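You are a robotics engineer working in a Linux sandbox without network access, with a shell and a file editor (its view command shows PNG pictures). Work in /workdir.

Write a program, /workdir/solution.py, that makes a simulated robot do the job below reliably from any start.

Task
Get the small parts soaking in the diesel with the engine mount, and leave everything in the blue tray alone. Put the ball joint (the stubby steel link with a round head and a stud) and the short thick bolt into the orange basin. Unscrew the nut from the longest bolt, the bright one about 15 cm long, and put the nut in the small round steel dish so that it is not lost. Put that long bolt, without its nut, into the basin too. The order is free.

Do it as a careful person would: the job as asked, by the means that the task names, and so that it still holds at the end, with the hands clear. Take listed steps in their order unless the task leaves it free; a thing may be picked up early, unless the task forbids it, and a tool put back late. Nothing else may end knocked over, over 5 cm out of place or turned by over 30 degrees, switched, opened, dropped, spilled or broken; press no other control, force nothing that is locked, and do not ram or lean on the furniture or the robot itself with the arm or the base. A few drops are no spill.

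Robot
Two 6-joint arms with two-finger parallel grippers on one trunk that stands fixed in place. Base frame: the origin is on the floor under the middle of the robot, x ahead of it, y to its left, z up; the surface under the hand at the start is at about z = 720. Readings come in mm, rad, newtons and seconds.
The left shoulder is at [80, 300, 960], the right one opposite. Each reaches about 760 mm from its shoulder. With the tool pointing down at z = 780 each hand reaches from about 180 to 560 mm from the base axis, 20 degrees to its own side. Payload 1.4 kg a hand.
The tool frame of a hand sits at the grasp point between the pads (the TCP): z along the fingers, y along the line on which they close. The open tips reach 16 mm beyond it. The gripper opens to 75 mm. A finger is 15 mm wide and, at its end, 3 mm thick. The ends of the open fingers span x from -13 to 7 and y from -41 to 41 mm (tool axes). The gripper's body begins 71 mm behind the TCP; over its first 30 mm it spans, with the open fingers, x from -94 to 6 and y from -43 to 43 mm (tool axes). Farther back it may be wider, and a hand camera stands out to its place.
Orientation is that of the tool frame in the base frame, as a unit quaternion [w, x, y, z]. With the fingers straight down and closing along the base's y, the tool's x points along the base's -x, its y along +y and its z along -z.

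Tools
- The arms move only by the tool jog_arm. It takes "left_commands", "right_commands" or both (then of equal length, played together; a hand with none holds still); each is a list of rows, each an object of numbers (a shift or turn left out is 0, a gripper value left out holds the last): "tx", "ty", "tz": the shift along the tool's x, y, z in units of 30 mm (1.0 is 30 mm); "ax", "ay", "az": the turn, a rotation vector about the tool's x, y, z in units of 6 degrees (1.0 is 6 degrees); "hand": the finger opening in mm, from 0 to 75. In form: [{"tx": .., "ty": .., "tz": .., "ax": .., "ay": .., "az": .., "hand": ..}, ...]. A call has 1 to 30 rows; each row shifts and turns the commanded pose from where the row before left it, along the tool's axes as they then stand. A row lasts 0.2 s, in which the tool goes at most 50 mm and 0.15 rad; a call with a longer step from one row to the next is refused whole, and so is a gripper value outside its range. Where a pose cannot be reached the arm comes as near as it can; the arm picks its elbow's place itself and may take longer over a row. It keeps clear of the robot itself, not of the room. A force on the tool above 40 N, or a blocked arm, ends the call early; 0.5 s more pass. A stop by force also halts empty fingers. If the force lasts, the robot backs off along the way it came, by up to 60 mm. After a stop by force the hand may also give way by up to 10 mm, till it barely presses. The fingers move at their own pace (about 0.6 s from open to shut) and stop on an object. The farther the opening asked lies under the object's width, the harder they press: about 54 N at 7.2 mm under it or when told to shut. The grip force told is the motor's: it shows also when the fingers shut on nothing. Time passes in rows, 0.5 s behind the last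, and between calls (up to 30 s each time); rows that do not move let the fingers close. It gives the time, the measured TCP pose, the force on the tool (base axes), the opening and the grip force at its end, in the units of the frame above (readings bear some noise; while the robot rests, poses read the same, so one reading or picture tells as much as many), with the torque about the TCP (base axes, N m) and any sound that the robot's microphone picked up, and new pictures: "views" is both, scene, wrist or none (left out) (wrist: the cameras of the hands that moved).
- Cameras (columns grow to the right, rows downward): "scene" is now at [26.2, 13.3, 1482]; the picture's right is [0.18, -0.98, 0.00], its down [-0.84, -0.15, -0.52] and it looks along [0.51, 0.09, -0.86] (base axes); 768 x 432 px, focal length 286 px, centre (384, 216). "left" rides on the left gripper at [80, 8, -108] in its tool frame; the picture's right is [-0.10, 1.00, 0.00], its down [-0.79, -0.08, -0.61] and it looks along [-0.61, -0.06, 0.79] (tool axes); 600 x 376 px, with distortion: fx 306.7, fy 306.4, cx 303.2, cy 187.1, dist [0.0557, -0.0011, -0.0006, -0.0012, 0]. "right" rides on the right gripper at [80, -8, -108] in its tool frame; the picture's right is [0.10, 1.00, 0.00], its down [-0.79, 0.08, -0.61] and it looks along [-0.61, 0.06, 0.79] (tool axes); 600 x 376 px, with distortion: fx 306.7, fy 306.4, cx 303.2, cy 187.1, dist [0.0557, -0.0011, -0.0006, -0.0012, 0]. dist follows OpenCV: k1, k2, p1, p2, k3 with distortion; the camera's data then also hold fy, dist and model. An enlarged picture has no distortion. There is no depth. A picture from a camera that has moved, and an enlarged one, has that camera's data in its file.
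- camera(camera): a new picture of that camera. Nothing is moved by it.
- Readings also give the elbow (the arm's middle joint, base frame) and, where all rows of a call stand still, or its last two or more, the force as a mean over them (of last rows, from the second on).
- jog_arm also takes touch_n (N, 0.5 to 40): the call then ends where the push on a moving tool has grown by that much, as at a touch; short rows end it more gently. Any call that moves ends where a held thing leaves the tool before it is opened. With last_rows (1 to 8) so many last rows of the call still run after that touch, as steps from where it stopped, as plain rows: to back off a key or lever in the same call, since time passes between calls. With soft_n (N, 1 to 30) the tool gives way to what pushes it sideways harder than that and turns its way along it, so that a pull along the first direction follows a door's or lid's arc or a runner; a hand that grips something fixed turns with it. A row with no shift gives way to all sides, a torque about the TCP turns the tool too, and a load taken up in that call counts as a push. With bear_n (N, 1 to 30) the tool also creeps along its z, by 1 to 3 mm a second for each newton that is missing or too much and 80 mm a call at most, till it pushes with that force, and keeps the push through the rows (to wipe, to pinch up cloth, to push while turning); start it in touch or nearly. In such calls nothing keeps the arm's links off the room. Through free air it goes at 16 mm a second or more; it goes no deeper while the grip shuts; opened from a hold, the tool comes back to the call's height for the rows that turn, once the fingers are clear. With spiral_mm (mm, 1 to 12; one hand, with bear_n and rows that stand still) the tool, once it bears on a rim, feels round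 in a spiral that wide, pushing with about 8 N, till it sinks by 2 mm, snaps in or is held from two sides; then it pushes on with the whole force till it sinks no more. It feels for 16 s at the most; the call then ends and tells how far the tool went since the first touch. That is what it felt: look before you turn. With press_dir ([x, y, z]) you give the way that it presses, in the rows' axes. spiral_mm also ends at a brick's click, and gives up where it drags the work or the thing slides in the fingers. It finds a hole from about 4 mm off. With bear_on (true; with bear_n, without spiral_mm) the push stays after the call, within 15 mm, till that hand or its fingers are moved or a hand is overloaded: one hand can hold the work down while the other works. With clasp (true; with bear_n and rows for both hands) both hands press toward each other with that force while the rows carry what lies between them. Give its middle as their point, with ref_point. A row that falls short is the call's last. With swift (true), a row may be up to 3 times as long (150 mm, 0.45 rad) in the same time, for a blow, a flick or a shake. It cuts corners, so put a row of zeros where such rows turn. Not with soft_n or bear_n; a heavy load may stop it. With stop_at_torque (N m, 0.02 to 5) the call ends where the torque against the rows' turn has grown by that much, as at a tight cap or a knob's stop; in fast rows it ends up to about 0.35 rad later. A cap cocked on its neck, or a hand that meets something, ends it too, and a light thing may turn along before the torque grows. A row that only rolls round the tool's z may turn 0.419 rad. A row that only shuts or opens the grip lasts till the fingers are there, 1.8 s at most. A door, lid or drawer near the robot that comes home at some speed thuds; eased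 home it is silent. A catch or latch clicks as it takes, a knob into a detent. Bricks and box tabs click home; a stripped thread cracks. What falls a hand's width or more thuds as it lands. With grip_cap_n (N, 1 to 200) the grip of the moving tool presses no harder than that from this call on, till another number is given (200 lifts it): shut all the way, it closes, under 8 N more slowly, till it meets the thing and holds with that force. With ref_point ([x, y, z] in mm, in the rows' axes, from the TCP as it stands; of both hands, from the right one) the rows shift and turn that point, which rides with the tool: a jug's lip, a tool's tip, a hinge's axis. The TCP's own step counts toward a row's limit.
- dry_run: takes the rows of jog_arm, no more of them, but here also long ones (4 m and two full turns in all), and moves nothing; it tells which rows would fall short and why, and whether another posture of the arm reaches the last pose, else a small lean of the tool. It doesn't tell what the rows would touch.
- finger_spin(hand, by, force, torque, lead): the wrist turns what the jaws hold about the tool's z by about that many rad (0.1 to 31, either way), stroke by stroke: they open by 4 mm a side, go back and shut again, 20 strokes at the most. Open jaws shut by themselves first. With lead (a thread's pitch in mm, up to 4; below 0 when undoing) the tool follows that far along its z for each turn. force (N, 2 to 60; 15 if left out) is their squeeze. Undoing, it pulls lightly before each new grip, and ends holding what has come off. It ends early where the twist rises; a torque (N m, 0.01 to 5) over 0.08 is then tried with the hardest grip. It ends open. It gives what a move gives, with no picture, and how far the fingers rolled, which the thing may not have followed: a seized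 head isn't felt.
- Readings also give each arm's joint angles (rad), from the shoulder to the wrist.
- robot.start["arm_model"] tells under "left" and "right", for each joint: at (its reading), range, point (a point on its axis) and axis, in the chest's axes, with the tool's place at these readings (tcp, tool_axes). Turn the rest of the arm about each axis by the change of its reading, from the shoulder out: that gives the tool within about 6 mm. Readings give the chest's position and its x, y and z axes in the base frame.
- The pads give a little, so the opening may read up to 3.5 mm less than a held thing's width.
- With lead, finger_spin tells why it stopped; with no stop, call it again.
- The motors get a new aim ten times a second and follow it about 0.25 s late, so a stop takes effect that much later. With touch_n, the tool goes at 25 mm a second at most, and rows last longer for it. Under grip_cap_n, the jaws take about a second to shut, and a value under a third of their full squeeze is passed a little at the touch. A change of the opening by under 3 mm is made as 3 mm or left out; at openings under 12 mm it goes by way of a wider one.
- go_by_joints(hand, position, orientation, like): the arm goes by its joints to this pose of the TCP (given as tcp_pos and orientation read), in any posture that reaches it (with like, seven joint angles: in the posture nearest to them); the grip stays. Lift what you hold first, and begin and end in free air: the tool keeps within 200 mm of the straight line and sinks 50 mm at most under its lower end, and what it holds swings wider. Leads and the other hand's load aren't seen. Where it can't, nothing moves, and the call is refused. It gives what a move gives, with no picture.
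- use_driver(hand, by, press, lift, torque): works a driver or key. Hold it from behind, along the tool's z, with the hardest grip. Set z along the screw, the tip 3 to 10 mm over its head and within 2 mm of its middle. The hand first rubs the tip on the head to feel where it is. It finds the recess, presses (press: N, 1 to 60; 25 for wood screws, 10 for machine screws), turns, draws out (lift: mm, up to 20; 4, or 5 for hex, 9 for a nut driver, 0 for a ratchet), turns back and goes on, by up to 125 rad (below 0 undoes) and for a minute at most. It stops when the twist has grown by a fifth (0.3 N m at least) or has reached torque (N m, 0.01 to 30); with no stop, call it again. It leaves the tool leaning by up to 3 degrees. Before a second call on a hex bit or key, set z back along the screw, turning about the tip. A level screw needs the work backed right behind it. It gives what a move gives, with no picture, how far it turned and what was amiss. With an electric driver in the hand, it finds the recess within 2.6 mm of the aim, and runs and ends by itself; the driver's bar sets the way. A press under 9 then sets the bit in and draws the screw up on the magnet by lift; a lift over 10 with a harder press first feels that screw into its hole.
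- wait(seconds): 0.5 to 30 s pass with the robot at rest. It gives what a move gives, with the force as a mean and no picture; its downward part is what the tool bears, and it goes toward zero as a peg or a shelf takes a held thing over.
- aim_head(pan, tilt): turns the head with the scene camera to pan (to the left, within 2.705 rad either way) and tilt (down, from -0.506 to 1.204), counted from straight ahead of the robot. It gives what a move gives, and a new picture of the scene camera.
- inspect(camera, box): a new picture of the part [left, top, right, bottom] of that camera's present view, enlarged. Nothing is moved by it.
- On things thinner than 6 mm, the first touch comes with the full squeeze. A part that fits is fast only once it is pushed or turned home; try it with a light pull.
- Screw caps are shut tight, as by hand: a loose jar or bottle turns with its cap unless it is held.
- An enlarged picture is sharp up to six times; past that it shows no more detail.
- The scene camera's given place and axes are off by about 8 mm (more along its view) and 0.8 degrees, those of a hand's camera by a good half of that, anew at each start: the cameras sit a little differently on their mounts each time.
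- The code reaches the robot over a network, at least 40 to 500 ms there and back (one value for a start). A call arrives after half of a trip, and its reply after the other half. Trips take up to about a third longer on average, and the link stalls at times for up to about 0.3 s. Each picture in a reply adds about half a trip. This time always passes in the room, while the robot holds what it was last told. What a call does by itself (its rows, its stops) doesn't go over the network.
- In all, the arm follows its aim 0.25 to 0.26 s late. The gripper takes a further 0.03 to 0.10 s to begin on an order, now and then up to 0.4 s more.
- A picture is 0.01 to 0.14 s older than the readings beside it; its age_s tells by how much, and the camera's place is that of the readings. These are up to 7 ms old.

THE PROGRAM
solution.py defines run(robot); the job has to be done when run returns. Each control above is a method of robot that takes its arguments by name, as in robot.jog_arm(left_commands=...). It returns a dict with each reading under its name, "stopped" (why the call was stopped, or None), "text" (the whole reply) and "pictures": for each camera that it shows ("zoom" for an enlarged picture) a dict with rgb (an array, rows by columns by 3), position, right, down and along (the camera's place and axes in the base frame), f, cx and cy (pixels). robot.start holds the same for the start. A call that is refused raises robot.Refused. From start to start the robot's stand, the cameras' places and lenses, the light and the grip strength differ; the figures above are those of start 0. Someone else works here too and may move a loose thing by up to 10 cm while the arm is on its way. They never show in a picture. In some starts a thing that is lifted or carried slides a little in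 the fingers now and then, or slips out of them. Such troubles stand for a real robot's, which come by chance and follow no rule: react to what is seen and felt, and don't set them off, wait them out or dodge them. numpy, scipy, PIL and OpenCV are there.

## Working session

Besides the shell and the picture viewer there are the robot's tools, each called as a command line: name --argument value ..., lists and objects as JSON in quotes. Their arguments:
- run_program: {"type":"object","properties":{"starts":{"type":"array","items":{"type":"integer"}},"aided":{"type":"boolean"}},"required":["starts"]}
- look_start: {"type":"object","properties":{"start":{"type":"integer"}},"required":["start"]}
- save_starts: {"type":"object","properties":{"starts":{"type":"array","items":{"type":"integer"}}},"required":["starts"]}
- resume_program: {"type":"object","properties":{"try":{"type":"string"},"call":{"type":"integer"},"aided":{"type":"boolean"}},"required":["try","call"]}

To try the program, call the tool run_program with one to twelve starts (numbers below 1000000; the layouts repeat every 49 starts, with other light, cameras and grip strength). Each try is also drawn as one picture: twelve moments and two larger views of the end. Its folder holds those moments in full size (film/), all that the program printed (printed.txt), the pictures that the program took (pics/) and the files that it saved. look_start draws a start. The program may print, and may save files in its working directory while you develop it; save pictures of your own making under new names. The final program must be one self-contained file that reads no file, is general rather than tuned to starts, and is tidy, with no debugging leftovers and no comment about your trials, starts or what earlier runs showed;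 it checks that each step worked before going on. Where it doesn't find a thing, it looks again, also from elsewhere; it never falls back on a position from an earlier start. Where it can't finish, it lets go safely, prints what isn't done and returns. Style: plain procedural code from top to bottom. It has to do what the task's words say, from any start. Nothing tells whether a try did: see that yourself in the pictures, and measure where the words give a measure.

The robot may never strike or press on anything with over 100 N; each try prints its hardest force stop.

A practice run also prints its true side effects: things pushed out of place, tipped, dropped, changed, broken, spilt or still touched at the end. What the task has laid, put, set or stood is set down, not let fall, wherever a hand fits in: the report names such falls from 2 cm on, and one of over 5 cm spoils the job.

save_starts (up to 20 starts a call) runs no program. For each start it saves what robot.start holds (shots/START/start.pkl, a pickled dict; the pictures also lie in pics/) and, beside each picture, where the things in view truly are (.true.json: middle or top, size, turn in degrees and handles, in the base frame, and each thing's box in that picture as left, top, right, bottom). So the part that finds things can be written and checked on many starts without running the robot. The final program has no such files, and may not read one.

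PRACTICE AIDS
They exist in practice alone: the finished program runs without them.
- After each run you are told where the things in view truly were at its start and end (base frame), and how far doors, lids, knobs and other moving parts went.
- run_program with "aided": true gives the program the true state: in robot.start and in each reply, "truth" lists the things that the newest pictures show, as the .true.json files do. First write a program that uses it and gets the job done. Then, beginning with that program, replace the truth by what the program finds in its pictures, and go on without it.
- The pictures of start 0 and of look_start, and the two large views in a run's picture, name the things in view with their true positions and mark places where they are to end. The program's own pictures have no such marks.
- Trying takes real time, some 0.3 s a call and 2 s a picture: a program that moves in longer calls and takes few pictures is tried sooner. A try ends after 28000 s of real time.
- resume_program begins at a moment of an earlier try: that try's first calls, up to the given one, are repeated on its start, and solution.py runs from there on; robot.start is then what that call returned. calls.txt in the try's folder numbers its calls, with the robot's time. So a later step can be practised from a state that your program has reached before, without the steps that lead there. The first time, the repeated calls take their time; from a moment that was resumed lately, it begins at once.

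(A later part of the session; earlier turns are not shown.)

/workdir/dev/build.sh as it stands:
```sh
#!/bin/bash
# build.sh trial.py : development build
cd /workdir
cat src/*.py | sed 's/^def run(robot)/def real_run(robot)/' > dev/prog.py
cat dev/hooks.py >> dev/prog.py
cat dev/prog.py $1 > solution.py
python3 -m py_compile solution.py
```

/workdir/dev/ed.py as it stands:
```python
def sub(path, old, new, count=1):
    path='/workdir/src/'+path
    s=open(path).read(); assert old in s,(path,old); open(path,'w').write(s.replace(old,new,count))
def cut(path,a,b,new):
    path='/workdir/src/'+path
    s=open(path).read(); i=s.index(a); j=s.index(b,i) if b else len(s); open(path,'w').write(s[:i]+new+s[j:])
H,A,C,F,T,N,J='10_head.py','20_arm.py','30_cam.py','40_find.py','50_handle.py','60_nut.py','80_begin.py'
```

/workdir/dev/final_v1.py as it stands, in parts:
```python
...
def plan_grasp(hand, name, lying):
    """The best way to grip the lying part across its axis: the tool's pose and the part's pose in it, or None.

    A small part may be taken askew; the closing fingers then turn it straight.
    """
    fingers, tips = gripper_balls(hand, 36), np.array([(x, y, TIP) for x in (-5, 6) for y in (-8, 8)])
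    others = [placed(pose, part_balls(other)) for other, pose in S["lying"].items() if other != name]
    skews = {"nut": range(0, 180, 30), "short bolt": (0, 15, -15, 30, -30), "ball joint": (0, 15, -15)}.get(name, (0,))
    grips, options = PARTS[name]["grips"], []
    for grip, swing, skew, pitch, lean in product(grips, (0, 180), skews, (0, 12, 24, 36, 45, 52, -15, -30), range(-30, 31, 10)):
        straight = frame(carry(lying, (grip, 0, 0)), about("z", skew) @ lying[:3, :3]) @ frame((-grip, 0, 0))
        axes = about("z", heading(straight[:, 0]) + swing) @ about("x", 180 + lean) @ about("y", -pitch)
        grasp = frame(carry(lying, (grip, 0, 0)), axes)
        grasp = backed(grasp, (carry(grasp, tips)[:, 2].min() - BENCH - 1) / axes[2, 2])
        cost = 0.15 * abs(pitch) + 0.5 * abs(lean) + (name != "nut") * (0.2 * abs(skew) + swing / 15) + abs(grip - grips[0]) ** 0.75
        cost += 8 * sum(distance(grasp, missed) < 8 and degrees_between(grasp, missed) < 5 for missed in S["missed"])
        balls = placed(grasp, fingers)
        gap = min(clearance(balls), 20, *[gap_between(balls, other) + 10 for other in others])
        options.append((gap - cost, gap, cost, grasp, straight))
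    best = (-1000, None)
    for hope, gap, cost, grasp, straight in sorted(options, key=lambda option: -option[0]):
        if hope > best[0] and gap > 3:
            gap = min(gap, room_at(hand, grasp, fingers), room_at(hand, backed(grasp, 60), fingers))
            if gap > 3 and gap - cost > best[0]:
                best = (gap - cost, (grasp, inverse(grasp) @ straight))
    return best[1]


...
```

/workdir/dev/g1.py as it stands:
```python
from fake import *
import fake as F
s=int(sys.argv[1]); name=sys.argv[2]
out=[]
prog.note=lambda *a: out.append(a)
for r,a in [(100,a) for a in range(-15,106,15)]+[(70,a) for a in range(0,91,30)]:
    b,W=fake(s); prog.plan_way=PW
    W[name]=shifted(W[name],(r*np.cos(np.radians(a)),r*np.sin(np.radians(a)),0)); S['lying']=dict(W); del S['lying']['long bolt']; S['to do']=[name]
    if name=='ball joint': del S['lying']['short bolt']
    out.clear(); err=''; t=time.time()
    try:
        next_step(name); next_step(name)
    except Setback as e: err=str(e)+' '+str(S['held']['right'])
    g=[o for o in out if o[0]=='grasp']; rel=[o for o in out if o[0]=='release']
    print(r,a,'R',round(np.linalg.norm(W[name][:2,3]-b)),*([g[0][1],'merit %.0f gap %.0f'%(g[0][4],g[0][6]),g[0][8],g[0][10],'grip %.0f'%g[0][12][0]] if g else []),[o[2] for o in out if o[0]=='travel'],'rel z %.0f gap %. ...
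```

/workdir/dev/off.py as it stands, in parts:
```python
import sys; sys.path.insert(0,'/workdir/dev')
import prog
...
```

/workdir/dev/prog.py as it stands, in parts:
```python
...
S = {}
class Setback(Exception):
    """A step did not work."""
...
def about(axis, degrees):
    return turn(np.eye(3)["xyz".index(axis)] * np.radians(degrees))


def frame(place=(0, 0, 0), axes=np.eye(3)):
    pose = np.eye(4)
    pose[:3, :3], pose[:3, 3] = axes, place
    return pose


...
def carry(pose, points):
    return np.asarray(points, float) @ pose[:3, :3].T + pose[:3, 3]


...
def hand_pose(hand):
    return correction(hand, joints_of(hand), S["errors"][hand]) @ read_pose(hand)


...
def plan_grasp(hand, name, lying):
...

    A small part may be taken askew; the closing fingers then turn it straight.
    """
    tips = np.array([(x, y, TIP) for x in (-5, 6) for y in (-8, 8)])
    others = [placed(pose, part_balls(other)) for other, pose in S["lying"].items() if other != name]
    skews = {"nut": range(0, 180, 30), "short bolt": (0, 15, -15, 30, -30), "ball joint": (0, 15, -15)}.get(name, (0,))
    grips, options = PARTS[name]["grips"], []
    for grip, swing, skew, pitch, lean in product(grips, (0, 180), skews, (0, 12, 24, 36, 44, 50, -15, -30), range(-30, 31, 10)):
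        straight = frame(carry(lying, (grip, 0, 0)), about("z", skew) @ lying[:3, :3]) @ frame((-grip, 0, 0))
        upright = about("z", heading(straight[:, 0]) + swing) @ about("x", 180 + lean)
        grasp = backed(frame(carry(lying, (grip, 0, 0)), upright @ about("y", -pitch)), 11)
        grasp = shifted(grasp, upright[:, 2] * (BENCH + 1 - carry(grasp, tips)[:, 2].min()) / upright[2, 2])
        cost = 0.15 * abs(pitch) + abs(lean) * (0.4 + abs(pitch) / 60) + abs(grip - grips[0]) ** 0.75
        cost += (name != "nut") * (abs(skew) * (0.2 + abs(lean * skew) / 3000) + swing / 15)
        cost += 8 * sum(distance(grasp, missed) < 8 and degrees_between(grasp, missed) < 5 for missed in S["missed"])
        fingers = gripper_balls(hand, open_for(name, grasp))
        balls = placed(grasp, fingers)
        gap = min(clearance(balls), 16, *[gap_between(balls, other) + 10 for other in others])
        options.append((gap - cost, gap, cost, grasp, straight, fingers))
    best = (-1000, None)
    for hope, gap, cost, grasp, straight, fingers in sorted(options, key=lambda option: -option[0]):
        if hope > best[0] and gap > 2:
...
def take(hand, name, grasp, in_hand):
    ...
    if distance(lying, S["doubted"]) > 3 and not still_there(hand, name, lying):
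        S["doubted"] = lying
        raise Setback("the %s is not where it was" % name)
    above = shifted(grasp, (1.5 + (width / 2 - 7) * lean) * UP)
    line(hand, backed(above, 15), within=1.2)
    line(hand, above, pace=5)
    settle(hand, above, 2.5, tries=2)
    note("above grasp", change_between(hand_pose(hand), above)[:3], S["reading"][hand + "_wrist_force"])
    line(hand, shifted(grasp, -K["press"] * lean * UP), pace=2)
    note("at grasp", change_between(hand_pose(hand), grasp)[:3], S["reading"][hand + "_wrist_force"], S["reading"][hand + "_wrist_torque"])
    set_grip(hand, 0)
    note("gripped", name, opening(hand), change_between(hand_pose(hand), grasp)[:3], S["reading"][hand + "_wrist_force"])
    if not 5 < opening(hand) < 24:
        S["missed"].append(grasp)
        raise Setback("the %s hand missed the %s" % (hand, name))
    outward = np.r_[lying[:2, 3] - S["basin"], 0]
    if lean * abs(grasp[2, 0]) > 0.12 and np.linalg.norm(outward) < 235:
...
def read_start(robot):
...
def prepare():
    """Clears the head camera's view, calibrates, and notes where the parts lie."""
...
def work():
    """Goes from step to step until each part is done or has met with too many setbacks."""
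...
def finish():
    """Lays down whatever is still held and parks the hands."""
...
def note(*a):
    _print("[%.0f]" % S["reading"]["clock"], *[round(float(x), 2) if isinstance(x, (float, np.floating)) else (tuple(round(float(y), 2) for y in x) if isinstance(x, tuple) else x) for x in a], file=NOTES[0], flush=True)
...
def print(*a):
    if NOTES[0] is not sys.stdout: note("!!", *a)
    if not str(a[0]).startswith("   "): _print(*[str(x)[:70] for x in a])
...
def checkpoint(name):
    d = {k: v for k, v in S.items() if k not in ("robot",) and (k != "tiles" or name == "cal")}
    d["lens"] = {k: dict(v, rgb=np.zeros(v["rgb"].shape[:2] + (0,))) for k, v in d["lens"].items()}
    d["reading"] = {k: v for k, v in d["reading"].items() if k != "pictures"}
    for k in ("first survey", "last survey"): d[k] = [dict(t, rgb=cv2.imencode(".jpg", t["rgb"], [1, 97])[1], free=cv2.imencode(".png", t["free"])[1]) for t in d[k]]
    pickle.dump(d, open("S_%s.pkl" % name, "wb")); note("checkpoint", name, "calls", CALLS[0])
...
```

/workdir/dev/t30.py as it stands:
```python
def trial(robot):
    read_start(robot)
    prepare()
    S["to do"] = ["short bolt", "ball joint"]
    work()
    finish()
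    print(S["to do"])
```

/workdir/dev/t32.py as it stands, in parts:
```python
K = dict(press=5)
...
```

```bash
cd /workdir; cat > /tmp/e.py <<'EOF'
import sys; sys.path.insert(0,'/workdir/dev')
from ed import *
sub(T,'''        straight = frame(carry(lying, (grip, 0, 0)), about("z", skew)''','''        if abs(lean * skew) > 300 and name != "nut":
            continue
        straight = frame(carry(lying, (grip, 0, 0)), about("z", skew)''')
sub(T,'''(abs(skew) * (0.2 + abs(lean * skew) / 3000) + swing / 15)''','''(0.2 * abs(skew) + swing / 15)''')
sub(T,'''-K["press"] * lean''','''-5 * lean''')
EOF
python3 /tmp/e.py; dev/build.sh dev/t30.py; cd dev; for s in 0 1 2; do (python3 g1.py $s "short bolt" > /tmp/g1_$s.txt 2>&1 &) ; done; sleep 150; cat /tmp/g1_0.txt /tmp/g1_1.txt /tmp/g1_2.txt | grep -v '^   '; nproc
```

```text
100 -15 R 249 right merit 1 gap 12 [ 0.09  0.33 -0.94] [0.24 0.91 0.34] grip 3 [45] rel z 739 gap 15  6
100 0 R 227 right merit -11 gap 2 [ 0.66  0.38 -0.64] [-0.5   0.87  0.  ] grip 11 [45] rel z 745 gap 15  11
100 15 R 211 right merit -35 gap 3 [ 0.77  0.22 -0.6 ] [0.   0.94 0.34] grip 21 []   7
100 30 R 204 right merit -41 gap 4 [ 0.77  0.32 -0.56] [0.   0.87 0.5 ] grip 11 []   8
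100 45 R 206 right merit -41 gap 3 [ 0.77  0.32 -0.56] [0.   0.87 0.5 ] grip 11 [45, 45, 45]   6
100 60 R 218 right merit -9 gap 7 [ 0.74  0.2  -0.64] [-0.26  0.97  0.  ] grip 21 [45] rel z 745 gap 12  7
100 75 R 237 right merit -6 gap 12 [ 0.6   0.35 -0.72] [-0.5   0.87  0.  ] grip 21 [45] rel z 745 gap 15  7
100 90 R 261 right merit -6 gap 16 [ 0.43 -0.25 -0.87] [-0.5  -0.87  0.  ] grip 8 [30] rel z 740 gap 15  12
100 105 R 286 right merit -1 gap 10 [ 0.2   0.05 -0.98] [-0.26  0.97  0.  ] grip 15 [] rel z 740 gap 15  7
70 0 R 248 right merit 1 gap 13 [ 0.6   0.35 -0.72] [-0.5   0.87  0.  ] grip 11 [45] rel z 745 gap 15  12
70 30 R 233 right merit -4 gap 7 [ 0.74  0.2  -0.64] [-0.26  0.97  0.  ] grip 11 [45] rel z 745 gap 15  10
70 60 R 242 right merit 1 gap 13 [ 0.6   0.35 -0.72] [-0.5   0.87  0.  ] grip 11 [45] rel z 745 gap 15  12
70 90 R 270 right merit -5 gap 16 [ 0.44  0.42 -0.8 ] [-0.49  0.85  0.17] grip 9 [] rel z 744 gap 15  8
100 -15 R 249 right merit 1 gap 12 [ 0.09  0.33 -0.94] [0.24 0.91 0.34] grip 3 [45] rel z 740 gap 15  6
100 0 R 227 right merit -11 gap 2 [ 0.66  0.38 -0.64] [-0.5   0.87  0.  ] grip 11 [45] rel z 745 gap 12  11
100 15 R 211 right merit -35 gap 3 [ 0.77  0.22 -0.6 ] [0.   0.94 0.34] grip 21 []   9
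100 30 R 204 right merit -41 gap 4 [ 0.77  0.32 -0.56] [0.   0.87 0.5 ] grip 11 []   8
100 45 R 206 right merit -34 gap 3 [ 0.51 -0.12 -0.85] [-0.49 -0.85 -0.17] grip 19 [30] rel z 744 gap 13  10
100 60 R 218 right merit -9 gap 7 [ 0.74  0.2  -0.64] [-0.26  0.97  0.  ] grip 21 [] rel z 748 gap 15  7
100 75 R 237 right merit 1 gap 16 [ 0.67  0.18 -0.72] [-0.26  0.97  0.  ] grip 21 [] rel z 745 gap 14  7
100 90 R 261 right merit 9 gap 16 [ 0.69  0.   -0.72] [0. 1. 0.] grip 11 [] rel z 745 gap 15  6
100 105 R 286 right merit 11 gap 14 [ 0.41  0.   -0.91] [0. 1. 0.] grip 7 [] rel z 744 gap 15  8
70 0 R 248 right merit 1 gap 13 [ 0.6   0.35 -0.72] [-0.5   0.87  0.  ] grip 11 [45] rel z 745 gap 15  9
70 30 R 233 right merit -4 gap 7 [ 0.74  0.2  -0.64] [-0.26  0.97  0.  ] grip 11 [45] rel z 745 gap 12  7
70 60 R 242 right merit 1 gap 16 [ 0.67  0.18 -0.72] [-0.26  0.97  0.  ] grip 21 [] rel z 745 gap 14  7
70 90 R 270 right merit 11 gap 16 [ 0.59  0.   -0.81] [0. 1. 0.] grip 9 [] rel z 744 gap 15  10
100 -15 R 249 right merit 1 gap 12 [ 0.09  0.33 -0.94] [0.24 0.91 0.34] grip 3 [45] rel z 739 gap 15  5
100 0 R 227 right merit -11 gap 2 [ 0.66  0.38 -0.64] [-0.5   0.87  0.  ] grip 11 [45] rel z 745 gap 15  11
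100 15 R 211 right merit -35 gap 3 [ 0.77  0.22 -0.6 ] [0.   0.94 0.34] grip 21 []   8
100 30 R 204 right merit -41 gap 4 [ 0.77  0.32 -0.56] [0.   0.87 0.5 ] grip 11 []   7
100 45 R 206 right merit -34 gap 3 [ 0.51 -0.12 -0.85] [-0.49 -0.85 -0.17] grip 19 [30] rel z 744 gap 15  8
100 60 R 218 right merit -9 gap 7 [ 0.74  0.2  -0.64] [-0.26  0.97  0.  ] grip 21 [45] rel z 745 gap 12  6
100 75 R 237 right merit -6 gap 12 [ 0.6   0.35 -0.72] [-0.5   0.87  0.  ] grip 21 [45] rel z 745 gap 15  7
100 90 R 261 right merit -6 gap 16 [ 0.43 -0.25 -0.87] [-0.5  -0.87  0.  ] grip 8 [] rel z 744 gap 15  7
100 105 R 286 right merit -1 gap 10 [ 0.2   0.05 -0.98] [-0.26  0.97  0.  ] grip 15 [] rel z 740 gap 15  7
70 0 R 248 right merit 1 gap 13 [ 0.6   0.35 -0.72] [-0.5   0.87  0.  ] grip 11 [45] rel z 745 gap 15  12
70 30 R 233 right merit -4 gap 7 [ 0.74  0.2  -0.64] [-0.26  0.97  0.  ] grip 11 [45] rel z 745 gap 15  8
70 60 R 242 right merit 1 gap 13 [ 0.6   0.35 -0.72] [-0.5   0.87  0.  ] grip 11 [45] rel z 745 gap 15  10
70 90 R 270 right merit -5 gap 16 [ 0.44  0.42 -0.8 ] [-0.49  0.85  0.17] grip 9 [45] rel z 744 gap 15  9
2
```

run_program --starts '[174,163,161]' --aided true

```text
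start 174: the program ran to its end; ended at 307 s after 174 calls; force stops 0; side effects: none; picture: runs/033_start174/film.png
truly, at the start (base frame, mm): ball joint middle [506.0, -303.0, 730.0], turned -90.0 degrees; wash basin middle [690.0, -50.0, 789.0], turned -90.0 degrees; thick short bolt middle [439.0, -220.0, 727.0], turned -90.0 degrees; longest bolt middle [477.0, 220.0, 728.0], turned -90.0 degrees; bolt nut middle [428.0, 220.0, 728.0], turned -90.0 degrees; ball stud middle [529.0, -334.0, 732.0], turned to -0.0 degrees (shut 0.0, open 22.0); wash rag middle [649.0, -141.0, 733.0], its own corners [[620.0, -169.0, 750.0], [682.0, -170.0, 740.0], [679.0, -111.0, 724.0], [618.0, -110.0, 729.0]], 96% lying open; steel parts dish middle [720.0, 270.0, 741.0], turned -90.0 degrees; emery paper middle [628.0, -23.0, 734.0], its own corners [[620.0, -52.0, 724.0], [659.0, -20.0, 724.0], [633.0, 7.0, 724.0], [595.0, -26.0, 730.0]], 83% lying open; engine mount middle [737.0, -47.0, 793.0], turned 120.0 degrees
truly, at the end (base frame, mm): ball joint middle [651.0, -112.0, 735.0], turned 24.0 degrees; wash basin middle [690.0, -50.0, 789.0], turned -90.0 degrees; longest bolt middle [477.0, 220.0, 728.0], turned -90.0 degrees
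truly, parts that move: ball stud turns from 0 (shut) to 22 (open) degrees: -0 at the start, -0.1 to -0 on the way, -0.1 at the end
the right hand was stopped: stopped in row 5 (right hand): the held th
the ball joint has slipped from the right hand
[]
real 746 cpu 90 MB 290

start 163: the program ran to its end; ended at 230 s after 137 calls; force stops 0; side effects: none; picture: runs/033_start163/film.png
truly, at the start (base frame, mm): ball joint middle [456.0, -353.0, 730.0], turned -90.0 degrees; wash basin middle [640.0, -100.0, 789.0], turned -90.0 degrees; thick short bolt middle [389.0, -270.0, 727.0], turned -90.0 degrees; longest bolt middle [427.0, 170.0, 728.0], turned -90.0 degrees; ball stud middle [479.0, -384.0, 732.0], turned to -0.0 degrees (shut 0.0, open 22.0); bolt nut middle [378.0, 170.0, 728.0], turned -90.0 degrees; wash rag middle [599.0, -191.0, 733.0], its own corners [[570.0, -219.0, 750.0], [632.0, -220.0, 740.0], [629.0, -161.0, 724.0], [568.0, -160.0, 729.0]], 96% lying open; steel parts dish middle [670.0, 220.0, 741.0], turned -90.0 degrees; emery paper middle [578.0, -73.0, 734.0], its own corners [[570.0, -102.0, 724.0], [609.0, -70.0, 724.0], [583.0, -43.0, 724.0], [545.0, -76.0, 730.0]], 83% lying open; engine mount middle [687.0, -97.0, 793.0], turned 120.0 degrees; mount bracket middle [650.0, 596.0, 745.0], turned -90.0 degrees
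truly, at the end (base frame, mm): ball joint middle [592.0, -161.0, 736.0], turned 24.0 degrees; wash basin middle [640.0, -100.0, 789.0], turned -90.0 degrees; longest bolt middle [427.0, 170.0, 728.0], turned -90.0 degrees; mount bracket middle [650.0, 596.0, 745.0], turned -90.0 degrees; bolt nut middle [378.0, 170.0, 728.0], turned -90.0 degrees
truly, parts that move: ball stud turns from 0 (shut) to 22 (open) degrees: -0 at the start, -0 to -0 on the way, -0 at the end
[]
real 586 cpu 72 MB 257

start 161: the program ran to its end; ended at 306 s after 139 calls; force stops 0; side effects: none; picture: runs/033_start161/film.png
truly, at the start (base frame, mm): ball joint middle [406.0, -303.0, 730.0], turned -90.0 degrees; wash basin middle [590.0, -50.0, 789.0], turned -90.0 degrees; thick short bolt middle [339.0, -220.0, 727.0], turned -90.0 degrees; longest bolt middle [377.0, 220.0, 728.0], turned -90.0 degrees; ball stud middle [429.0, -334.0, 732.0], turned to -0.0 degrees (shut 0.0, open 22.0); steel parts dish middle [620.0, 270.0, 741.0], turned -90.0 degrees; wash rag middle [549.0, -141.0, 733.0], its own corners [[520.0, -169.0, 750.0], [582.0, -170.0, 740.0], [579.0, -111.0, 724.0], [518.0, -110.0, 729.0]], 96% lying open; emery paper middle [528.0, -23.0, 734.0], its own corners [[520.0, -52.0, 724.0], [559.0, -20.0, 724.0], [533.0, 7.0, 724.0], [495.0, -26.0, 730.0]], 83% lying open; engine mount middle [637.0, -47.0, 793.0], turned 120.0 degrees; stud nut middle [630.0, -10.0, 832.0], turned 120.0 degrees; mount bracket middle [600.0, 646.0, 745.0], turned -90.0 degrees
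truly, at the end (base frame, mm): ball joint middle [548.0, -120.0, 737.0], turned 33.0 degrees; wash basin middle [590.0, -50.0, 789.0], turned -90.0 degrees; longest bolt middle [377.0, 220.0, 728.0], turned -90.0 degrees; mount bracket middle [600.0, 646.0, 745.0], turned -90.0 degrees
truly, parts that move: ball stud turns from 0 (shut) to 22 (open) degrees: -0 at the start, -0 to -0 on the way, -0 at the end
[]
real 714 cpu 91 MB 265
```

```bash
cd /workdir; for s in 174 163 161; do echo == $s; grep -v "basin \[\|mount \|dish scene\|checkpoint" runs/033_start$s/notes.txt | cut -c1-190 | tail -n +8; done
```

```text
== 174
[97] ball joint score 0.59 at [ 526. -302.  731.] yaw 183.33 roll 0 next 0.52
[97] grasp right short bolt merit 12.4 gap 16 z [ 0.41 -0.02 -0.91] y [0.06 1.   0.  ] grip [ 7.47  0.   11.06]
[144] short bolt score 0.78 at [ 436. -219.  727.] yaw 180.0 roll 0 next 0
[152] above grasp [ 0.47  1.64 -0.38] [-2.6, -0.6, 1.7]
[153] at grasp [ 0.26  1.62 -0.18] [-3.9, -1.1, 1.5] [0.01, 0.08, -0.01]
[155] gripped short bolt 7.7 [-1.61  0.9  -0.71] [-1.5, 0.1, 2.8]
[155]    truth thick short bolt [434.0, -222.0, 744.0] -94.0
[156] release right short bolt gap 15 middle [ 698.82 -137.96  740.51] top 744.16 axis [-0.49  0.85 -0.17] z [ 0.66 -0.24 -0.71] away [-0.36  0.13  0.92]
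[156]    truth thick short bolt [669.0, -131.0, 823.0] -147.0
[168]    truth thick short bolt [668.0, -128.0, 823.0] -147.0
[169]    truth thick short bolt [693.0, -133.0, 747.0] -147.0
[173]    truth thick short bolt [695.0, -134.0, 748.0] -147.0
[174]    truth thick short bolt [699.0, -135.0, 739.0] -147.0
[175] at release [ 0.13 -0.73 -1.67]
[175]    truth thick short bolt [699.0, -117.0, 731.0] -116.0
[187] new in basin 695
[187] grasp right ball joint merit 16.0 gap 16 z [-0.  0. -1.] y [-0.06  1.    0.  ] grip [40. -0.  6.]
[200] ball joint score 0.52 at [ 526. -300.  731.] yaw 190.0 roll 0 next 0
[210] above grasp [-0.2   0.37  1.45] [0.0, 0.8, 0.5]
[211] at grasp [-0.3  -0.01  0.25] [1.0, 0.7, 1.1] [0.0, -0.01, 0.0]
[211]    truth ball joint [507.0, -301.0, 730.0] -95.0
[212] gripped ball joint 17.4 [-0.12 -0.01  0.15] [-1.4, 0.2, 1.5]
[212]    truth ball joint [500.0, -301.0, 739.0] -95.0
[214] release right ball joint gap 15 middle [ 655.77 -107.39  747.85] top 757.86 axis [ 0.49 -0.85  0.17] z [ 0.38  0.03 -0.93] away [-0.38 -0.03  0.93]
[214]    truth ball joint [471.0, -335.0, 730.0] -100.0
[214] !!    STOPPED jog_arm stopped in row 5 (right hand): the held thing left the tool; the commanded pose is now the measured one
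[224] !! the right hand was stopped: stopped in row 5 (right hand): the held thing left the tool; the commanded pose is now the measured one
[226] !! the ball joint has slipped from the right hand
[231] ball joint score 0.63 at [ 491. -338.  731.] yaw 173.33 roll 0 next 0.55
[231] grasp right ball joint merit 16.0 gap 16 z [ 0.  0. -1.] y [0.12 0.99 0.  ] grip [40.  0.  6.]
[247] ball joint score 0.53 at [ 490. -337.  731.] yaw 176.67 roll 0 next 0
[258] above grasp [-0.97  0.33 -0.87] [-1.6, -0.3, 0.8]
[259] at grasp [-0.65  0.61 -1.16] [-1.2, -0.3, 2.0] [0.04, 0.07, 0.03]
[260] gripped ball joint 17.5 [ 0.39  0.77 -0.22] [-2.6, 0.9, 3.6]
[260]    truth ball joint [464.0, -334.0, 740.0] -103.0
[262] release right ball joint gap 15 middle [ 655.77 -107.39  747.85] top 757.86 axis [ 0.49 -0.85  0.17] z [ 0.38  0.03 -0.93] away [-0.38 -0.03  0.93]
[262]    truth ball joint [550.0, -230.0, 941.0] 12.0
[276]    truth ball joint [606.0, -121.0, 819.0] 23.0
[279]    truth ball joint [614.0, -118.0, 823.0] 23.0
[280]    truth ball joint [646.0, -110.0, 755.0] 23.0
[283]    truth ball joint [643.0, -112.0, 750.0] 23.0
[284]    truth ball joint [640.0, -115.0, 744.0] 23.0
[288]    truth ball joint [652.0, -110.0, 759.0] 23.0
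[289]    truth ball joint [647.0, -113.0, 744.0] 23.0
[290] at release [-0.19 -0.07 -1.97]
[290]    truth ball joint [651.0, -112.0, 735.0] 24.0
[304] new in basin 2473
[304] !! []
[304] !! real 746 cpu 90 MB 290
== 163
[90] ball joint score 0.6 at [ 477. -352.  731.] yaw 183.33 roll 0 next 0.53
[90] grasp right short bolt merit 12.4 gap 16 z [ 0.41 -0.02 -0.91] y [0.06 1.   0.  ] grip [ 7.47 -0.   11.06]
[135] short bolt score 0.78 at [ 386. -270.  727.] yaw 180.0 roll 0 next 0
[140] above grasp [-1.07  1.31  0.4 ] [-1.9, 0.2, 1.7]
[140] at grasp [-1.49  1.13 -0.22] [-2.3, 0.4, 1.5] [0.0, 0.05, -0.04]
[142] gripped short bolt 7.8 [-1.9   0.88 -0.72] [-3.0, -0.1, 3.0]
[142]    truth thick short bolt [385.0, -271.0, 747.0] -94.0
[144] release right short bolt gap 14.4 middle [ 649.82 -186.96  741.66] top 741.66 axis [-0.87  0.5  -0.  ] z [ 0.51  0.07 -0.86] away [-0.51 -0.07  0.86]
[144]    truth thick short bolt [603.0, -195.0, 816.0] -121.0
[154]    truth thick short bolt [643.0, -189.0, 750.0] -121.0
[156]    truth thick short bolt [646.0, -189.0, 749.0] -120.0
[158]    truth thick short bolt [646.0, -188.0, 747.0] -120.0
[159]    truth thick short bolt [644.0, -188.0, 746.0] -121.0
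[160]    truth thick short bolt [651.0, -187.0, 740.0] -121.0
[162] at release [-1.98 -1.2  -4.42]
[162]    truth thick short bolt [652.0, -170.0, 731.0] -102.0
[173] new in basin 1441
[173] grasp right ball joint merit 16.0 gap 16 z [-0.  0. -1.] y [-0.06  1.    0.  ] grip [40. -0.  6.]
[182] ball joint score 0.54 at [ 479. -351.  731.] yaw 190.0 roll 0 next 0
[186] above grasp [ 0.4   0.31 -0.38] [0.1, -0.2, 2.0]
[187] at grasp [ 0.98  0.12 -0.57] [-0.7, 0.3, 3.3] [0.02, -0.08, -0.01]
[187]    truth ball joint [457.0, -351.0, 731.0] -96.0
[188] gripped ball joint 17.3 [ 0.79 -0.07 -0.38] [0.1, 0.8, 1.9]
[188]    truth ball joint [449.0, -350.0, 740.0] -96.0
[190] release right ball joint gap 15 middle [ 606.77 -156.39  745.03] top 750.27 axis [ 0.49 -0.85  0.17] z [ 0.24 -0.06 -0.97] away [-0.24  0.06  0.97]
[190]    truth ball joint [541.0, -210.0, 906.0] 17.0
[202]    truth ball joint [568.0, -157.0, 818.0] 22.0
[204]    truth ball joint [574.0, -155.0, 822.0] 22.0
[205]    truth ball joint [573.0, -156.0, 819.0] 22.0
[207]    truth ball joint [574.0, -155.0, 828.0] 22.0
[208]    truth ball joint [593.0, -153.0, 768.0] 23.0
[210]    truth ball joint [594.0, -157.0, 756.0] 22.0
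[212]    truth ball joint [592.0, -159.0, 751.0] 22.0
[213]    truth ball joint [591.0, -160.0, 739.0] 23.0
[214] at release [1.62 0.67 0.74]
[214]    truth ball joint [592.0, -161.0, 736.0] 24.0
[228] new in basin 3420
[228] !! []
[228] !! real 586 cpu 72 MB 257
== 161
[134] ball joint score 0.61 at [ 428. -303.  731.] yaw 183.33 roll 0 next 0.53
[134] grasp right short bolt merit 9.55 gap 14.35 z [ 0.2  -0.07 -0.98] y [0.31 0.95 0.  ] grip [ 5.29  0.   10.9 ]
[187] short bolt score 0.75 at [ 339. -218.  727.] yaw 180.0 roll 0 next 0
[194] above grasp [-0.56  0.34  0.69] [-1.5, -0.8, 1.1]
[195] at grasp [0.22 0.66 0.39] [-2.2, -0.7, 2.1] [0.01, 0.01, -0.03]
[195]    truth thick short bolt [339.0, -222.0, 727.0] -108.0
[197] gripped short bolt 8.1 [-0.18  0.55  0.25] [-1.0, 0.2, 0.9]
[197]    truth thick short bolt [334.0, -223.0, 747.0] -108.0
[199] release right short bolt gap 14.0 middle [ 598.82 -136.96  738.55] top 742.2 axis [-0.7   0.7  -0.17] z [ 0.49 -0.02 -0.87] away [-0.49  0.02  0.87]
[199]    truth thick short bolt [554.0, -140.0, 819.0] -130.0
[212]    truth thick short bolt [588.0, -138.0, 749.0] -130.0
[216]    truth thick short bolt [591.0, -138.0, 749.0] -130.0
[218]    truth thick short bolt [595.0, -137.0, 739.0] -130.0
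[219] at release [ 1.2  -0.87  0.43]
[219]    truth thick short bolt [600.0, -126.0, 733.0] -127.0
[221]    truth thick short bolt [601.0, -116.0, 731.0] 86.0
[232] new in basin 2063
[232] grasp right ball joint merit 16.0 gap 16 z [-0.  0. -1.] y [-0.06  1.    0.  ] grip [40. -0.  6.]
[250] ball joint score 0.53 at [ 426. -298.  731.] yaw 190.0 roll 0 next 0
[259] above grasp [-0.55 -0.62 -1.15] [-2.3, 0.0, 1.3]
[261] at grasp [-0.02 -0.62 -0.38] [-2.5, 0.4, 2.2] [0.02, 0.04, 0.01]
[262] gripped ball joint 17.4 [-0.04 -0.93 -0.47] [-2.7, -0.1, 1.5]
[262]    truth ball joint [402.0, -303.0, 746.0] -91.0
[264] release right ball joint gap 15 middle [ 555.77 -106.39  740.66] top 740.66 axis [ 0.71 -0.71  0.  ] z [-0. -0. -1.] away [0. 0. 1.]
[264]    truth ball joint [508.0, -251.0, 924.0] 0.0
[275]    truth ball joint [544.0, -124.0, 828.0] 36.0
[278]    truth ball joint [548.0, -122.0, 751.0] 36.0
[282]    truth ball joint [545.0, -124.0, 747.0] 36.0
[284]    truth ball joint [547.0, -123.0, 741.0] 36.0
[285] at release [-0.77 -0.21 -3.17]
[285]    truth ball joint [549.0, -120.0, 737.0] 36.0
[300] new in basin 3224
[300] !! []
[300] !! real 714 cpu 91 MB 265
```

```bash
cd /workdir; grep -H "slipped\|left the tool\|no longer\|was lost\|has left" runs/*/printed.txt runs/*/notes.txt 2>/dev/null | grep -v "STOPPED\|was stopped" | cut -c1-150; echo; grep -l "left the tool" runs/*/calls.txt | wc -l; ls runs | sed 's/_.*//' | uniq -c | tr '\n' ' '; tail -5 runs/033_start174/calls.txt | cut -c1-300
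```

```text
runs/020_start7/printed.txt:the long bolt has slipped from the left hand
runs/020_start7/printed.txt:the long bolt has slipped from the left hand
runs/021_start16/printed.txt:the short bolt has slipped from the right hand
runs/021_start16/printed.txt:the short bolt has slipped from the right hand
runs/021_start16/printed.txt:the short bolt has slipped from the right hand
runs/021_start5/printed.txt:the short bolt has slipped from the right hand
runs/026_start28/printed.txt:the ball joint has slipped from the right hand
runs/028_start14/printed.txt:the short bolt has slipped from the right hand
runs/029_start161/printed.txt:the ball joint has slipped from the right hand
runs/029_start162/printed.txt:the ball joint has slipped from the right hand
runs/030_start161/printed.txt:the ball joint has slipped from the right hand
runs/030_start162/printed.txt:the short bolt has slipped from the right hand
runs/030_start173/printed.txt:the short bolt has slipped from the right hand
runs/031_start176/printed.txt:the short bolt has slipped from the right hand
runs/031_start176/printed.txt:the short bolt has slipped from the right hand
runs/031_start176/printed.txt:the short bolt has slipped from the right hand
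runs/031_start176/printed.txt:the short bolt has slipped from the right hand
runs/031_start179/printed.txt:the short bolt has slipped from the right hand
runs/033_start174/printed.txt:the ball joint has slipped from the right hand
runs/020_start7/notes.txt:[198] !! the long bolt has slipped from the left hand
runs/020_start7/notes.txt:[273] !! the long bolt has slipped from the left hand
runs/021_start16/notes.txt:[153] !! the short bolt has slipped from the right hand
runs/021_start16/notes.txt:[199] !! the short bolt has slipped from the right hand
runs/021_start16/notes.txt:[316] !! the short bolt has slipped from the right hand
runs/021_start5/notes.txt:[197] !! the short bolt has slipped from the right hand
runs/026_start28/notes.txt:[805] !! the ball joint has slipped from the right hand
runs/028_start14/notes.txt:[724] !! the short bolt has slipped from the right hand
runs/030_start161/notes.txt:[315] !! the ball joint has slipped from the right hand
runs/030_start162/notes.txt:[157] !! the short bolt has slipped from the right hand
runs/030_start173/notes.txt:[206] !! the short bolt has slipped from the right hand
runs/031_start176/notes.txt:[254] !! the short bolt has slipped from the right hand
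runs/031_start176/notes.txt:[301] !! the short bolt has slipped from the right hand
runs/031_start176/notes.txt:[383] !! the short bolt has slipped from the right hand
runs/031_start176/notes.txt:[470] !! the short bolt has slipped from the right hand
runs/031_start179/notes.txt:[161] !! the short bolt has slipped from the right hand
runs/033_start174/notes.txt:[226] !! the ball joint has slipped from the right hand

0
      1 004       1 005       2 006       2 007       1 008       3 009       1 010       1 011       1 012       1 013       1 014       1 015       1 016       1 017       2 018       4 019      12 020      10 021       1 022       2 023       8 024       2 025      12 026       1 027       1 028      12 029       8 030       6 031       6 032       3 033 170 305.6 s inspect
171 306.0 s inspect
172 306.4 s inspect
173 306.8 s inspect
174 307.2 s inspect
```

```bash
cd /workdir; cat > dev/t33.py <<'EOF'
_follow = follow
DROP = {}
def follow(hand, poses, pace, grip=None, swift=False):
    poses = list(poses)
    if hand == "left" and S["held"]["left"] == "nut" and pace == 45 and not DROP:
        DROP["part"] = part = [0, 0, 0.15, 0.3, 0.5, 0.7][int(abs(S["chest"][0] * 1000 + S["lens"]["left"]["focal"][0] * 100)) % 6]
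        _follow(hand, poses[:int(part * len(poses))], pace)
        note("DROP at", part, hand_pose("left")[:3, 3], hand_pose("left")[:3, 2], "right", hand_pose("right")[:3, 3])
        checkpoint("drop")
        _follow(hand, [], 1, 30)
        _follow(hand, [], 1, 0)
        raise Setback("test drop")
    return _follow(hand, poses, pace, grip, swift)
def trial(robot):
    read_start(robot)
    prepare()
    S["to do"] = ["long bolt"]
    work()
    finish()
    print(S["to do"])
EOF
dev/build.sh dev/t33.py
```

```text
(no output)
```

run_program --starts '[60,61,62,63,64,65]' --aided true

```text
start 60: the program ran to its end; ended at 595 s after 307 calls; force stops 0; side effects: none; picture: runs/034_start60/film.png
truly, at the start (base frame, mm): ball joint middle [456.0, -303.0, 730.0], turned -90.0 degrees; wash basin middle [640.0, -50.0, 789.0], turned -90.0 degrees; thick short bolt middle [389.0, -220.0, 727.0], turned -90.0 degrees; longest bolt middle [427.0, 220.0, 728.0], turned -90.0 degrees; ball stud middle [479.0, -334.0, 732.0], turned to -0.0 degrees (shut 0.0, open 22.0); bolt nut middle [378.0, 220.0, 728.0], turned -90.0 degrees; wash rag middle [599.0, -141.0, 733.0], its own corners [[570.0, -169.0, 750.0], [632.0, -170.0, 740.0], [629.0, -111.0, 724.0], [568.0, -110.0, 729.0]], 96% lying open; steel parts dish middle [670.0, 270.0, 741.0], turned -90.0 degrees; emery paper middle [578.0, -23.0, 734.0], its own corners [[570.0, -52.0, 724.0], [609.0, -20.0, 724.0], [583.0, 7.0, 724.0], [545.0, -26.0, 730.0]], 83% lying open; engine mount middle [687.0, -47.0, 793.0], turned 120.0 degrees; stud nut middle [680.0, -10.0, 832.0], turned 120.0 degrees; mount bracket middle [650.0, 646.0, 745.0], turned -90.0 degrees
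truly, at the end (base frame, mm): ball joint middle [456.0, -303.0, 730.0], turned -90.0 degrees; wash basin middle [640.0, -50.0, 789.0], turned -90.0 degrees; thick short bolt middle [389.0, -220.0, 727.0], turned -90.0 degrees; longest bolt middle [621.0, -72.0, 731.0], turned 34.0 degrees; ball stud middle [479.0, -334.0, 732.0], turned to -0.0 degrees (shut 0.0, open 22.0); mount bracket middle [650.0, 646.0, 745.0], turned -90.0 degrees
truly, parts that move: ball stud turns from 0 (shut) to 22 (open) degrees: -0 at the start, -0 to -0 on the way, -0 at the end
test drop
the nut has slipped from the left hand
[]
real 1537 cpu 87 MB 288

start 61: the program ran to its end; ended at 1000 s after 448 calls; force stops 0; side effects: none; picture: runs/034_start61/film.png
truly, at the start (base frame, mm): ball joint middle [406.0, -353.0, 730.0], turned -90.0 degrees; wash basin middle [590.0, -100.0, 789.0], turned -90.0 degrees; thick short bolt middle [339.0, -270.0, 727.0], turned -90.0 degrees; longest bolt middle [377.0, 170.0, 728.0], turned -90.0 degrees; ball stud middle [429.0, -384.0, 732.0], turned to -0.0 degrees (shut 0.0, open 22.0); bolt nut middle [328.0, 170.0, 728.0], turned -90.0 degrees; wash rag middle [549.0, -191.0, 733.0], its own corners [[520.0, -219.0, 750.0], [582.0, -220.0, 740.0], [579.0, -161.0, 724.0], [518.0, -160.0, 729.0]], 96% lying open; steel parts dish middle [620.0, 220.0, 741.0], turned -90.0 degrees; emery paper middle [528.0, -73.0, 734.0], its own corners [[520.0, -102.0, 724.0], [559.0, -70.0, 724.0], [533.0, -43.0, 724.0], [495.0, -76.0, 730.0]], 83% lying open; engine mount middle [637.0, -97.0, 793.0], turned 120.0 degrees; stud nut middle [630.0, -60.0, 832.0], turned 120.0 degrees; mount bracket middle [600.0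, 596.0, 745.0], turned -90.0 degrees
truly, at the end (base frame, mm): ball joint middle [406.0, -353.0, 730.0], turned -90.0 degrees; wash basin middle [590.0, -100.0, 789.0], turned -90.0 degrees; thick short bolt middle [339.0, -270.0, 727.0], turned -90.0 degrees; longest bolt middle [573.0, -120.0, 731.0], turned 36.0 degrees; ball stud middle [429.0, -384.0, 732.0], turned to -0.0 degrees (shut 0.0, open 22.0); mount bracket middle [600.0, 596.0, 745.0], turned -90.0 degrees
truly, parts that move: ball stud turns from 0 (shut) to 22 (open) degrees: -0 at the start, -0 to -0 on the way, -0 at the end
test drop
the nut has slipped from the left hand
the bare bolt was not found
the bare bolt was not found
the bare bolt was not found
the bare bolt was not found
the bare bolt was not found
the bare bolt was not found
['bare bolt']
real 2602 cpu 207 MB 301

start 62: the program ran to its end; ended at 660 s after 323 calls; force stops 0; side effects: none; picture: runs/034_start62/film.png
truly, at the start (base frame, mm): ball joint middle [456.0, -253.0, 730.0], turned -90.0 degrees; wash basin middle [640.0, 0.0, 789.0], turned -90.0 degrees; thick short bolt middle [389.0, -170.0, 727.0], turned -90.0 degrees; longest bolt middle [427.0, 270.0, 728.0], turned -90.0 degrees; bolt nut middle [378.0, 270.0, 728.0], turned -90.0 degrees; ball stud middle [479.0, -284.0, 732.0], turned to -0.0 degrees (shut 0.0, open 22.0); steel parts dish middle [670.0, 320.0, 741.0], turned -90.0 degrees; wash rag middle [599.0, -91.0, 733.0], its own corners [[570.0, -119.0, 750.0], [632.0, -120.0, 740.0], [629.0, -61.0, 724.0], [568.0, -60.0, 729.0]], 96% lying open; emery paper middle [578.0, 27.0, 734.0], its own corners [[570.0, -2.0, 724.0], [609.0, 30.0, 724.0], [583.0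, 57.0, 724.0], [545.0, 24.0, 730.0]], 83% lying open; engine mount middle [687.0, 3.0, 793.0], turned 120.0 degrees
truly, at the end (base frame, mm): ball joint middle [456.0, -253.0, 730.0], turned -90.0 degrees; wash basin middle [640.0, 0.0, 789.0], turned -90.0 degrees; thick short bolt middle [389.0, -170.0, 727.0], turned -90.0 degrees; longest bolt middle [625.0, -21.0, 731.0], turned -162.0 degrees; ball stud middle [479.0, -284.0, 732.0], turned to -0.0 degrees (shut 0.0, open 22.0); mount bracket middle [650.0, 696.0, 745.0], turned -90.0 degrees
truly, parts that move: ball stud turns from 0 (shut) to 22 (open) degrees: -0 at the start, -0 to -0 on the way, -0 at the end
test drop
the nut has slipped from the left hand
[]
real 1719 cpu 87 MB 289

start 63: the program ran to its end; ended at 937 s after 462 calls; force stops 0; side effects: none; picture: runs/034_start63/film.png
truly, at the start (base frame, mm): ball joint middle [406.0, -303.0, 730.0], turned -90.0 degrees; wash basin middle [590.0, -50.0, 789.0], turned -90.0 degrees; thick short bolt middle [339.0, -220.0, 727.0], turned -90.0 degrees; longest bolt middle [377.0, 220.0, 728.0], turned -90.0 degrees; ball stud middle [429.0, -334.0, 732.0], turned to -0.0 degrees (shut 0.0, open 22.0); bolt nut middle [328.0, 220.0, 728.0], turned -90.0 degrees; steel parts dish middle [620.0, 270.0, 741.0], turned -90.0 degrees; wash rag middle [549.0, -141.0, 733.0], its own corners [[520.0, -169.0, 750.0], [582.0, -170.0, 740.0], [579.0, -111.0, 724.0], [518.0, -110.0, 729.0]], 96% lying open; emery paper middle [528.0, -23.0, 734.0], its own corners [[520.0, -52.0, 724.0], [559.0, -20.0, 724.0], [533.0, 7.0, 724.0], [495.0, -26.0, 730.0]], 83% lying open; engine mount middle [637.0, -47.0, 793.0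], turned 120.0 degrees; stud nut middle [630.0, -10.0, 832.0], turned 120.0 degrees; mount bracket middle [600.0, 646.0, 745.0], turned -90.0 degrees
truly, at the end (base frame, mm): ball joint middle [406.0, -303.0, 730.0], turned -90.0 degrees; wash basin middle [590.0, -50.0, 789.0], turned -90.0 degrees; thick short bolt middle [339.0, -220.0, 727.0], turned -90.0 degrees; longest bolt middle [570.0, -71.0, 731.0], turned 36.0 degrees; ball stud middle [429.0, -334.0, 732.0], turned to -0.0 degrees (shut 0.0, open 22.0); mount bracket middle [600.0, 646.0, 745.0], turned -90.0 degrees
truly, parts that move: ball stud turns from 0 (shut) to 22 (open) degrees: -0 at the start, -0 to -0 on the way, -0 at the end
test drop
the nut has slipped from the left hand
the bare bolt was not found
the bare bolt was not found
the bare bolt was not found
the bare bolt was not found
the bare bolt was not found
the bare bolt was not found
['bare bolt']
real 2275 cpu 213 MB 302

start 64: the program ran to its end; ended at 643 s after 302 calls; force stops 0; side effects: long bolt/cap on the floor; picture: runs/034_start64/film.png
truly, at the start (base frame, mm): ball joint middle [506.0, -303.0, 730.0], turned -90.0 degrees; wash basin middle [690.0, -50.0, 789.0], turned -90.0 degrees; thick short bolt middle [439.0, -220.0, 727.0], turned -90.0 degrees; longest bolt middle [477.0, 220.0, 728.0], turned -90.0 degrees; bolt nut middle [428.0, 220.0, 728.0], turned -90.0 degrees; ball stud middle [529.0, -334.0, 732.0], turned to -0.0 degrees (shut 0.0, open 22.0); wash rag middle [649.0, -141.0, 733.0], its own corners [[620.0, -169.0, 750.0], [682.0, -170.0, 740.0], [679.0, -111.0, 724.0], [618.0, -110.0, 729.0]], 96% lying open; steel parts dish middle [720.0, 270.0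, 741.0], turned -90.0 degrees; emery paper middle [628.0, -23.0, 734.0], its own corners [[620.0, -52.0, 724.0], [659.0, -20.0, 724.0], [633.0, 7.0, 724.0], [595.0, -26.0, 730.0]], 83% lying open; engine mount middle [737.0, -47.0, 793.0], turned 120.0 degrees
truly, at the end (base frame, mm): ball joint middle [506.0, -303.0, 730.0], turned -90.0 degrees; wash basin middle [690.0, -50.0, 789.0], turned -90.0 degrees; thick short bolt middle [439.0, -220.0, 727.0], turned -90.0 degrees; longest bolt middle [684.0, -65.0, 731.0], turned 31.0 degrees; ball stud middle [529.0, -334.0, 732.0], turned to -0.0 degrees (shut 0.0, open 22.0)
truly, parts that move: ball stud turns from 0 (shut) to 22 (open) degrees: -0 at the start, -0 to -0 on the way, -0 at the end
test drop
the nut has slipped from the left hand
[]
real 1671 cpu 91 MB 287

start 65: the program ran to its end; ended at 857 s after 473 calls; force stops 0; side effects: none; picture: runs/034_start65/film.png
truly, at the start (base frame, mm): ball joint middle [456.0, -353.0, 730.0], turned -90.0 degrees; wash basin middle [640.0, -100.0, 789.0], turned -90.0 degrees; thick short bolt middle [389.0, -270.0, 727.0], turned -90.0 degrees; longest bolt middle [427.0, 170.0, 728.0], turned -90.0 degrees; ball stud middle [479.0, -384.0, 732.0], turned to -0.0 degrees (shut 0.0, open 22.0); bolt nut middle [378.0, 170.0, 728.0], turned -90.0 degrees; wash rag middle [599.0, -191.0, 733.0], its own corners [[570.0, -219.0, 750.0], [632.0, -220.0, 740.0], [629.0, -161.0, 724.0], [568.0, -160.0, 729.0]], 96% lying open; steel parts dish middle [670.0, 220.0, 741.0], turned -90.0 degrees; emery paper middle [578.0, -73.0, 734.0], its own corners [[570.0, -102.0, 724.0], [609.0, -70.0, 724.0], [583.0, -43.0, 724.0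], [545.0, -76.0, 730.0]], 83% lying open; engine mount middle [687.0, -97.0, 793.0], turned 120.0 degrees; mount bracket middle [650.0, 596.0, 745.0], turned -90.0 degrees
truly, at the end (base frame, mm): ball joint middle [456.0, -353.0, 730.0], turned -90.0 degrees; wash basin middle [640.0, -100.0, 789.0], turned -90.0 degrees; thick short bolt middle [389.0, -270.0, 727.0], turned -90.0 degrees; longest bolt middle [621.0, -124.0, 731.0], turned -144.0 degrees; ball stud middle [479.0, -384.0, 732.0], turned to -0.0 degrees (shut 0.0, open 22.0); mount bracket middle [650.0, 596.0, 745.0], turned -90.0 degrees
truly, parts that move: ball stud turns from 0 (shut) to 22 (open) degrees: -0 at the start, -0 to -0 on the way, -0 at the end
test drop
the nut has slipped from the left hand
the nut is not where it was
the bare bolt was not found
the bare bolt was not found
the bare bolt was not found
the bare bolt was not found
the bare bolt was not found
the bare bolt was not found
['bare bolt']
real 2218 cpu 210 MB 302
```

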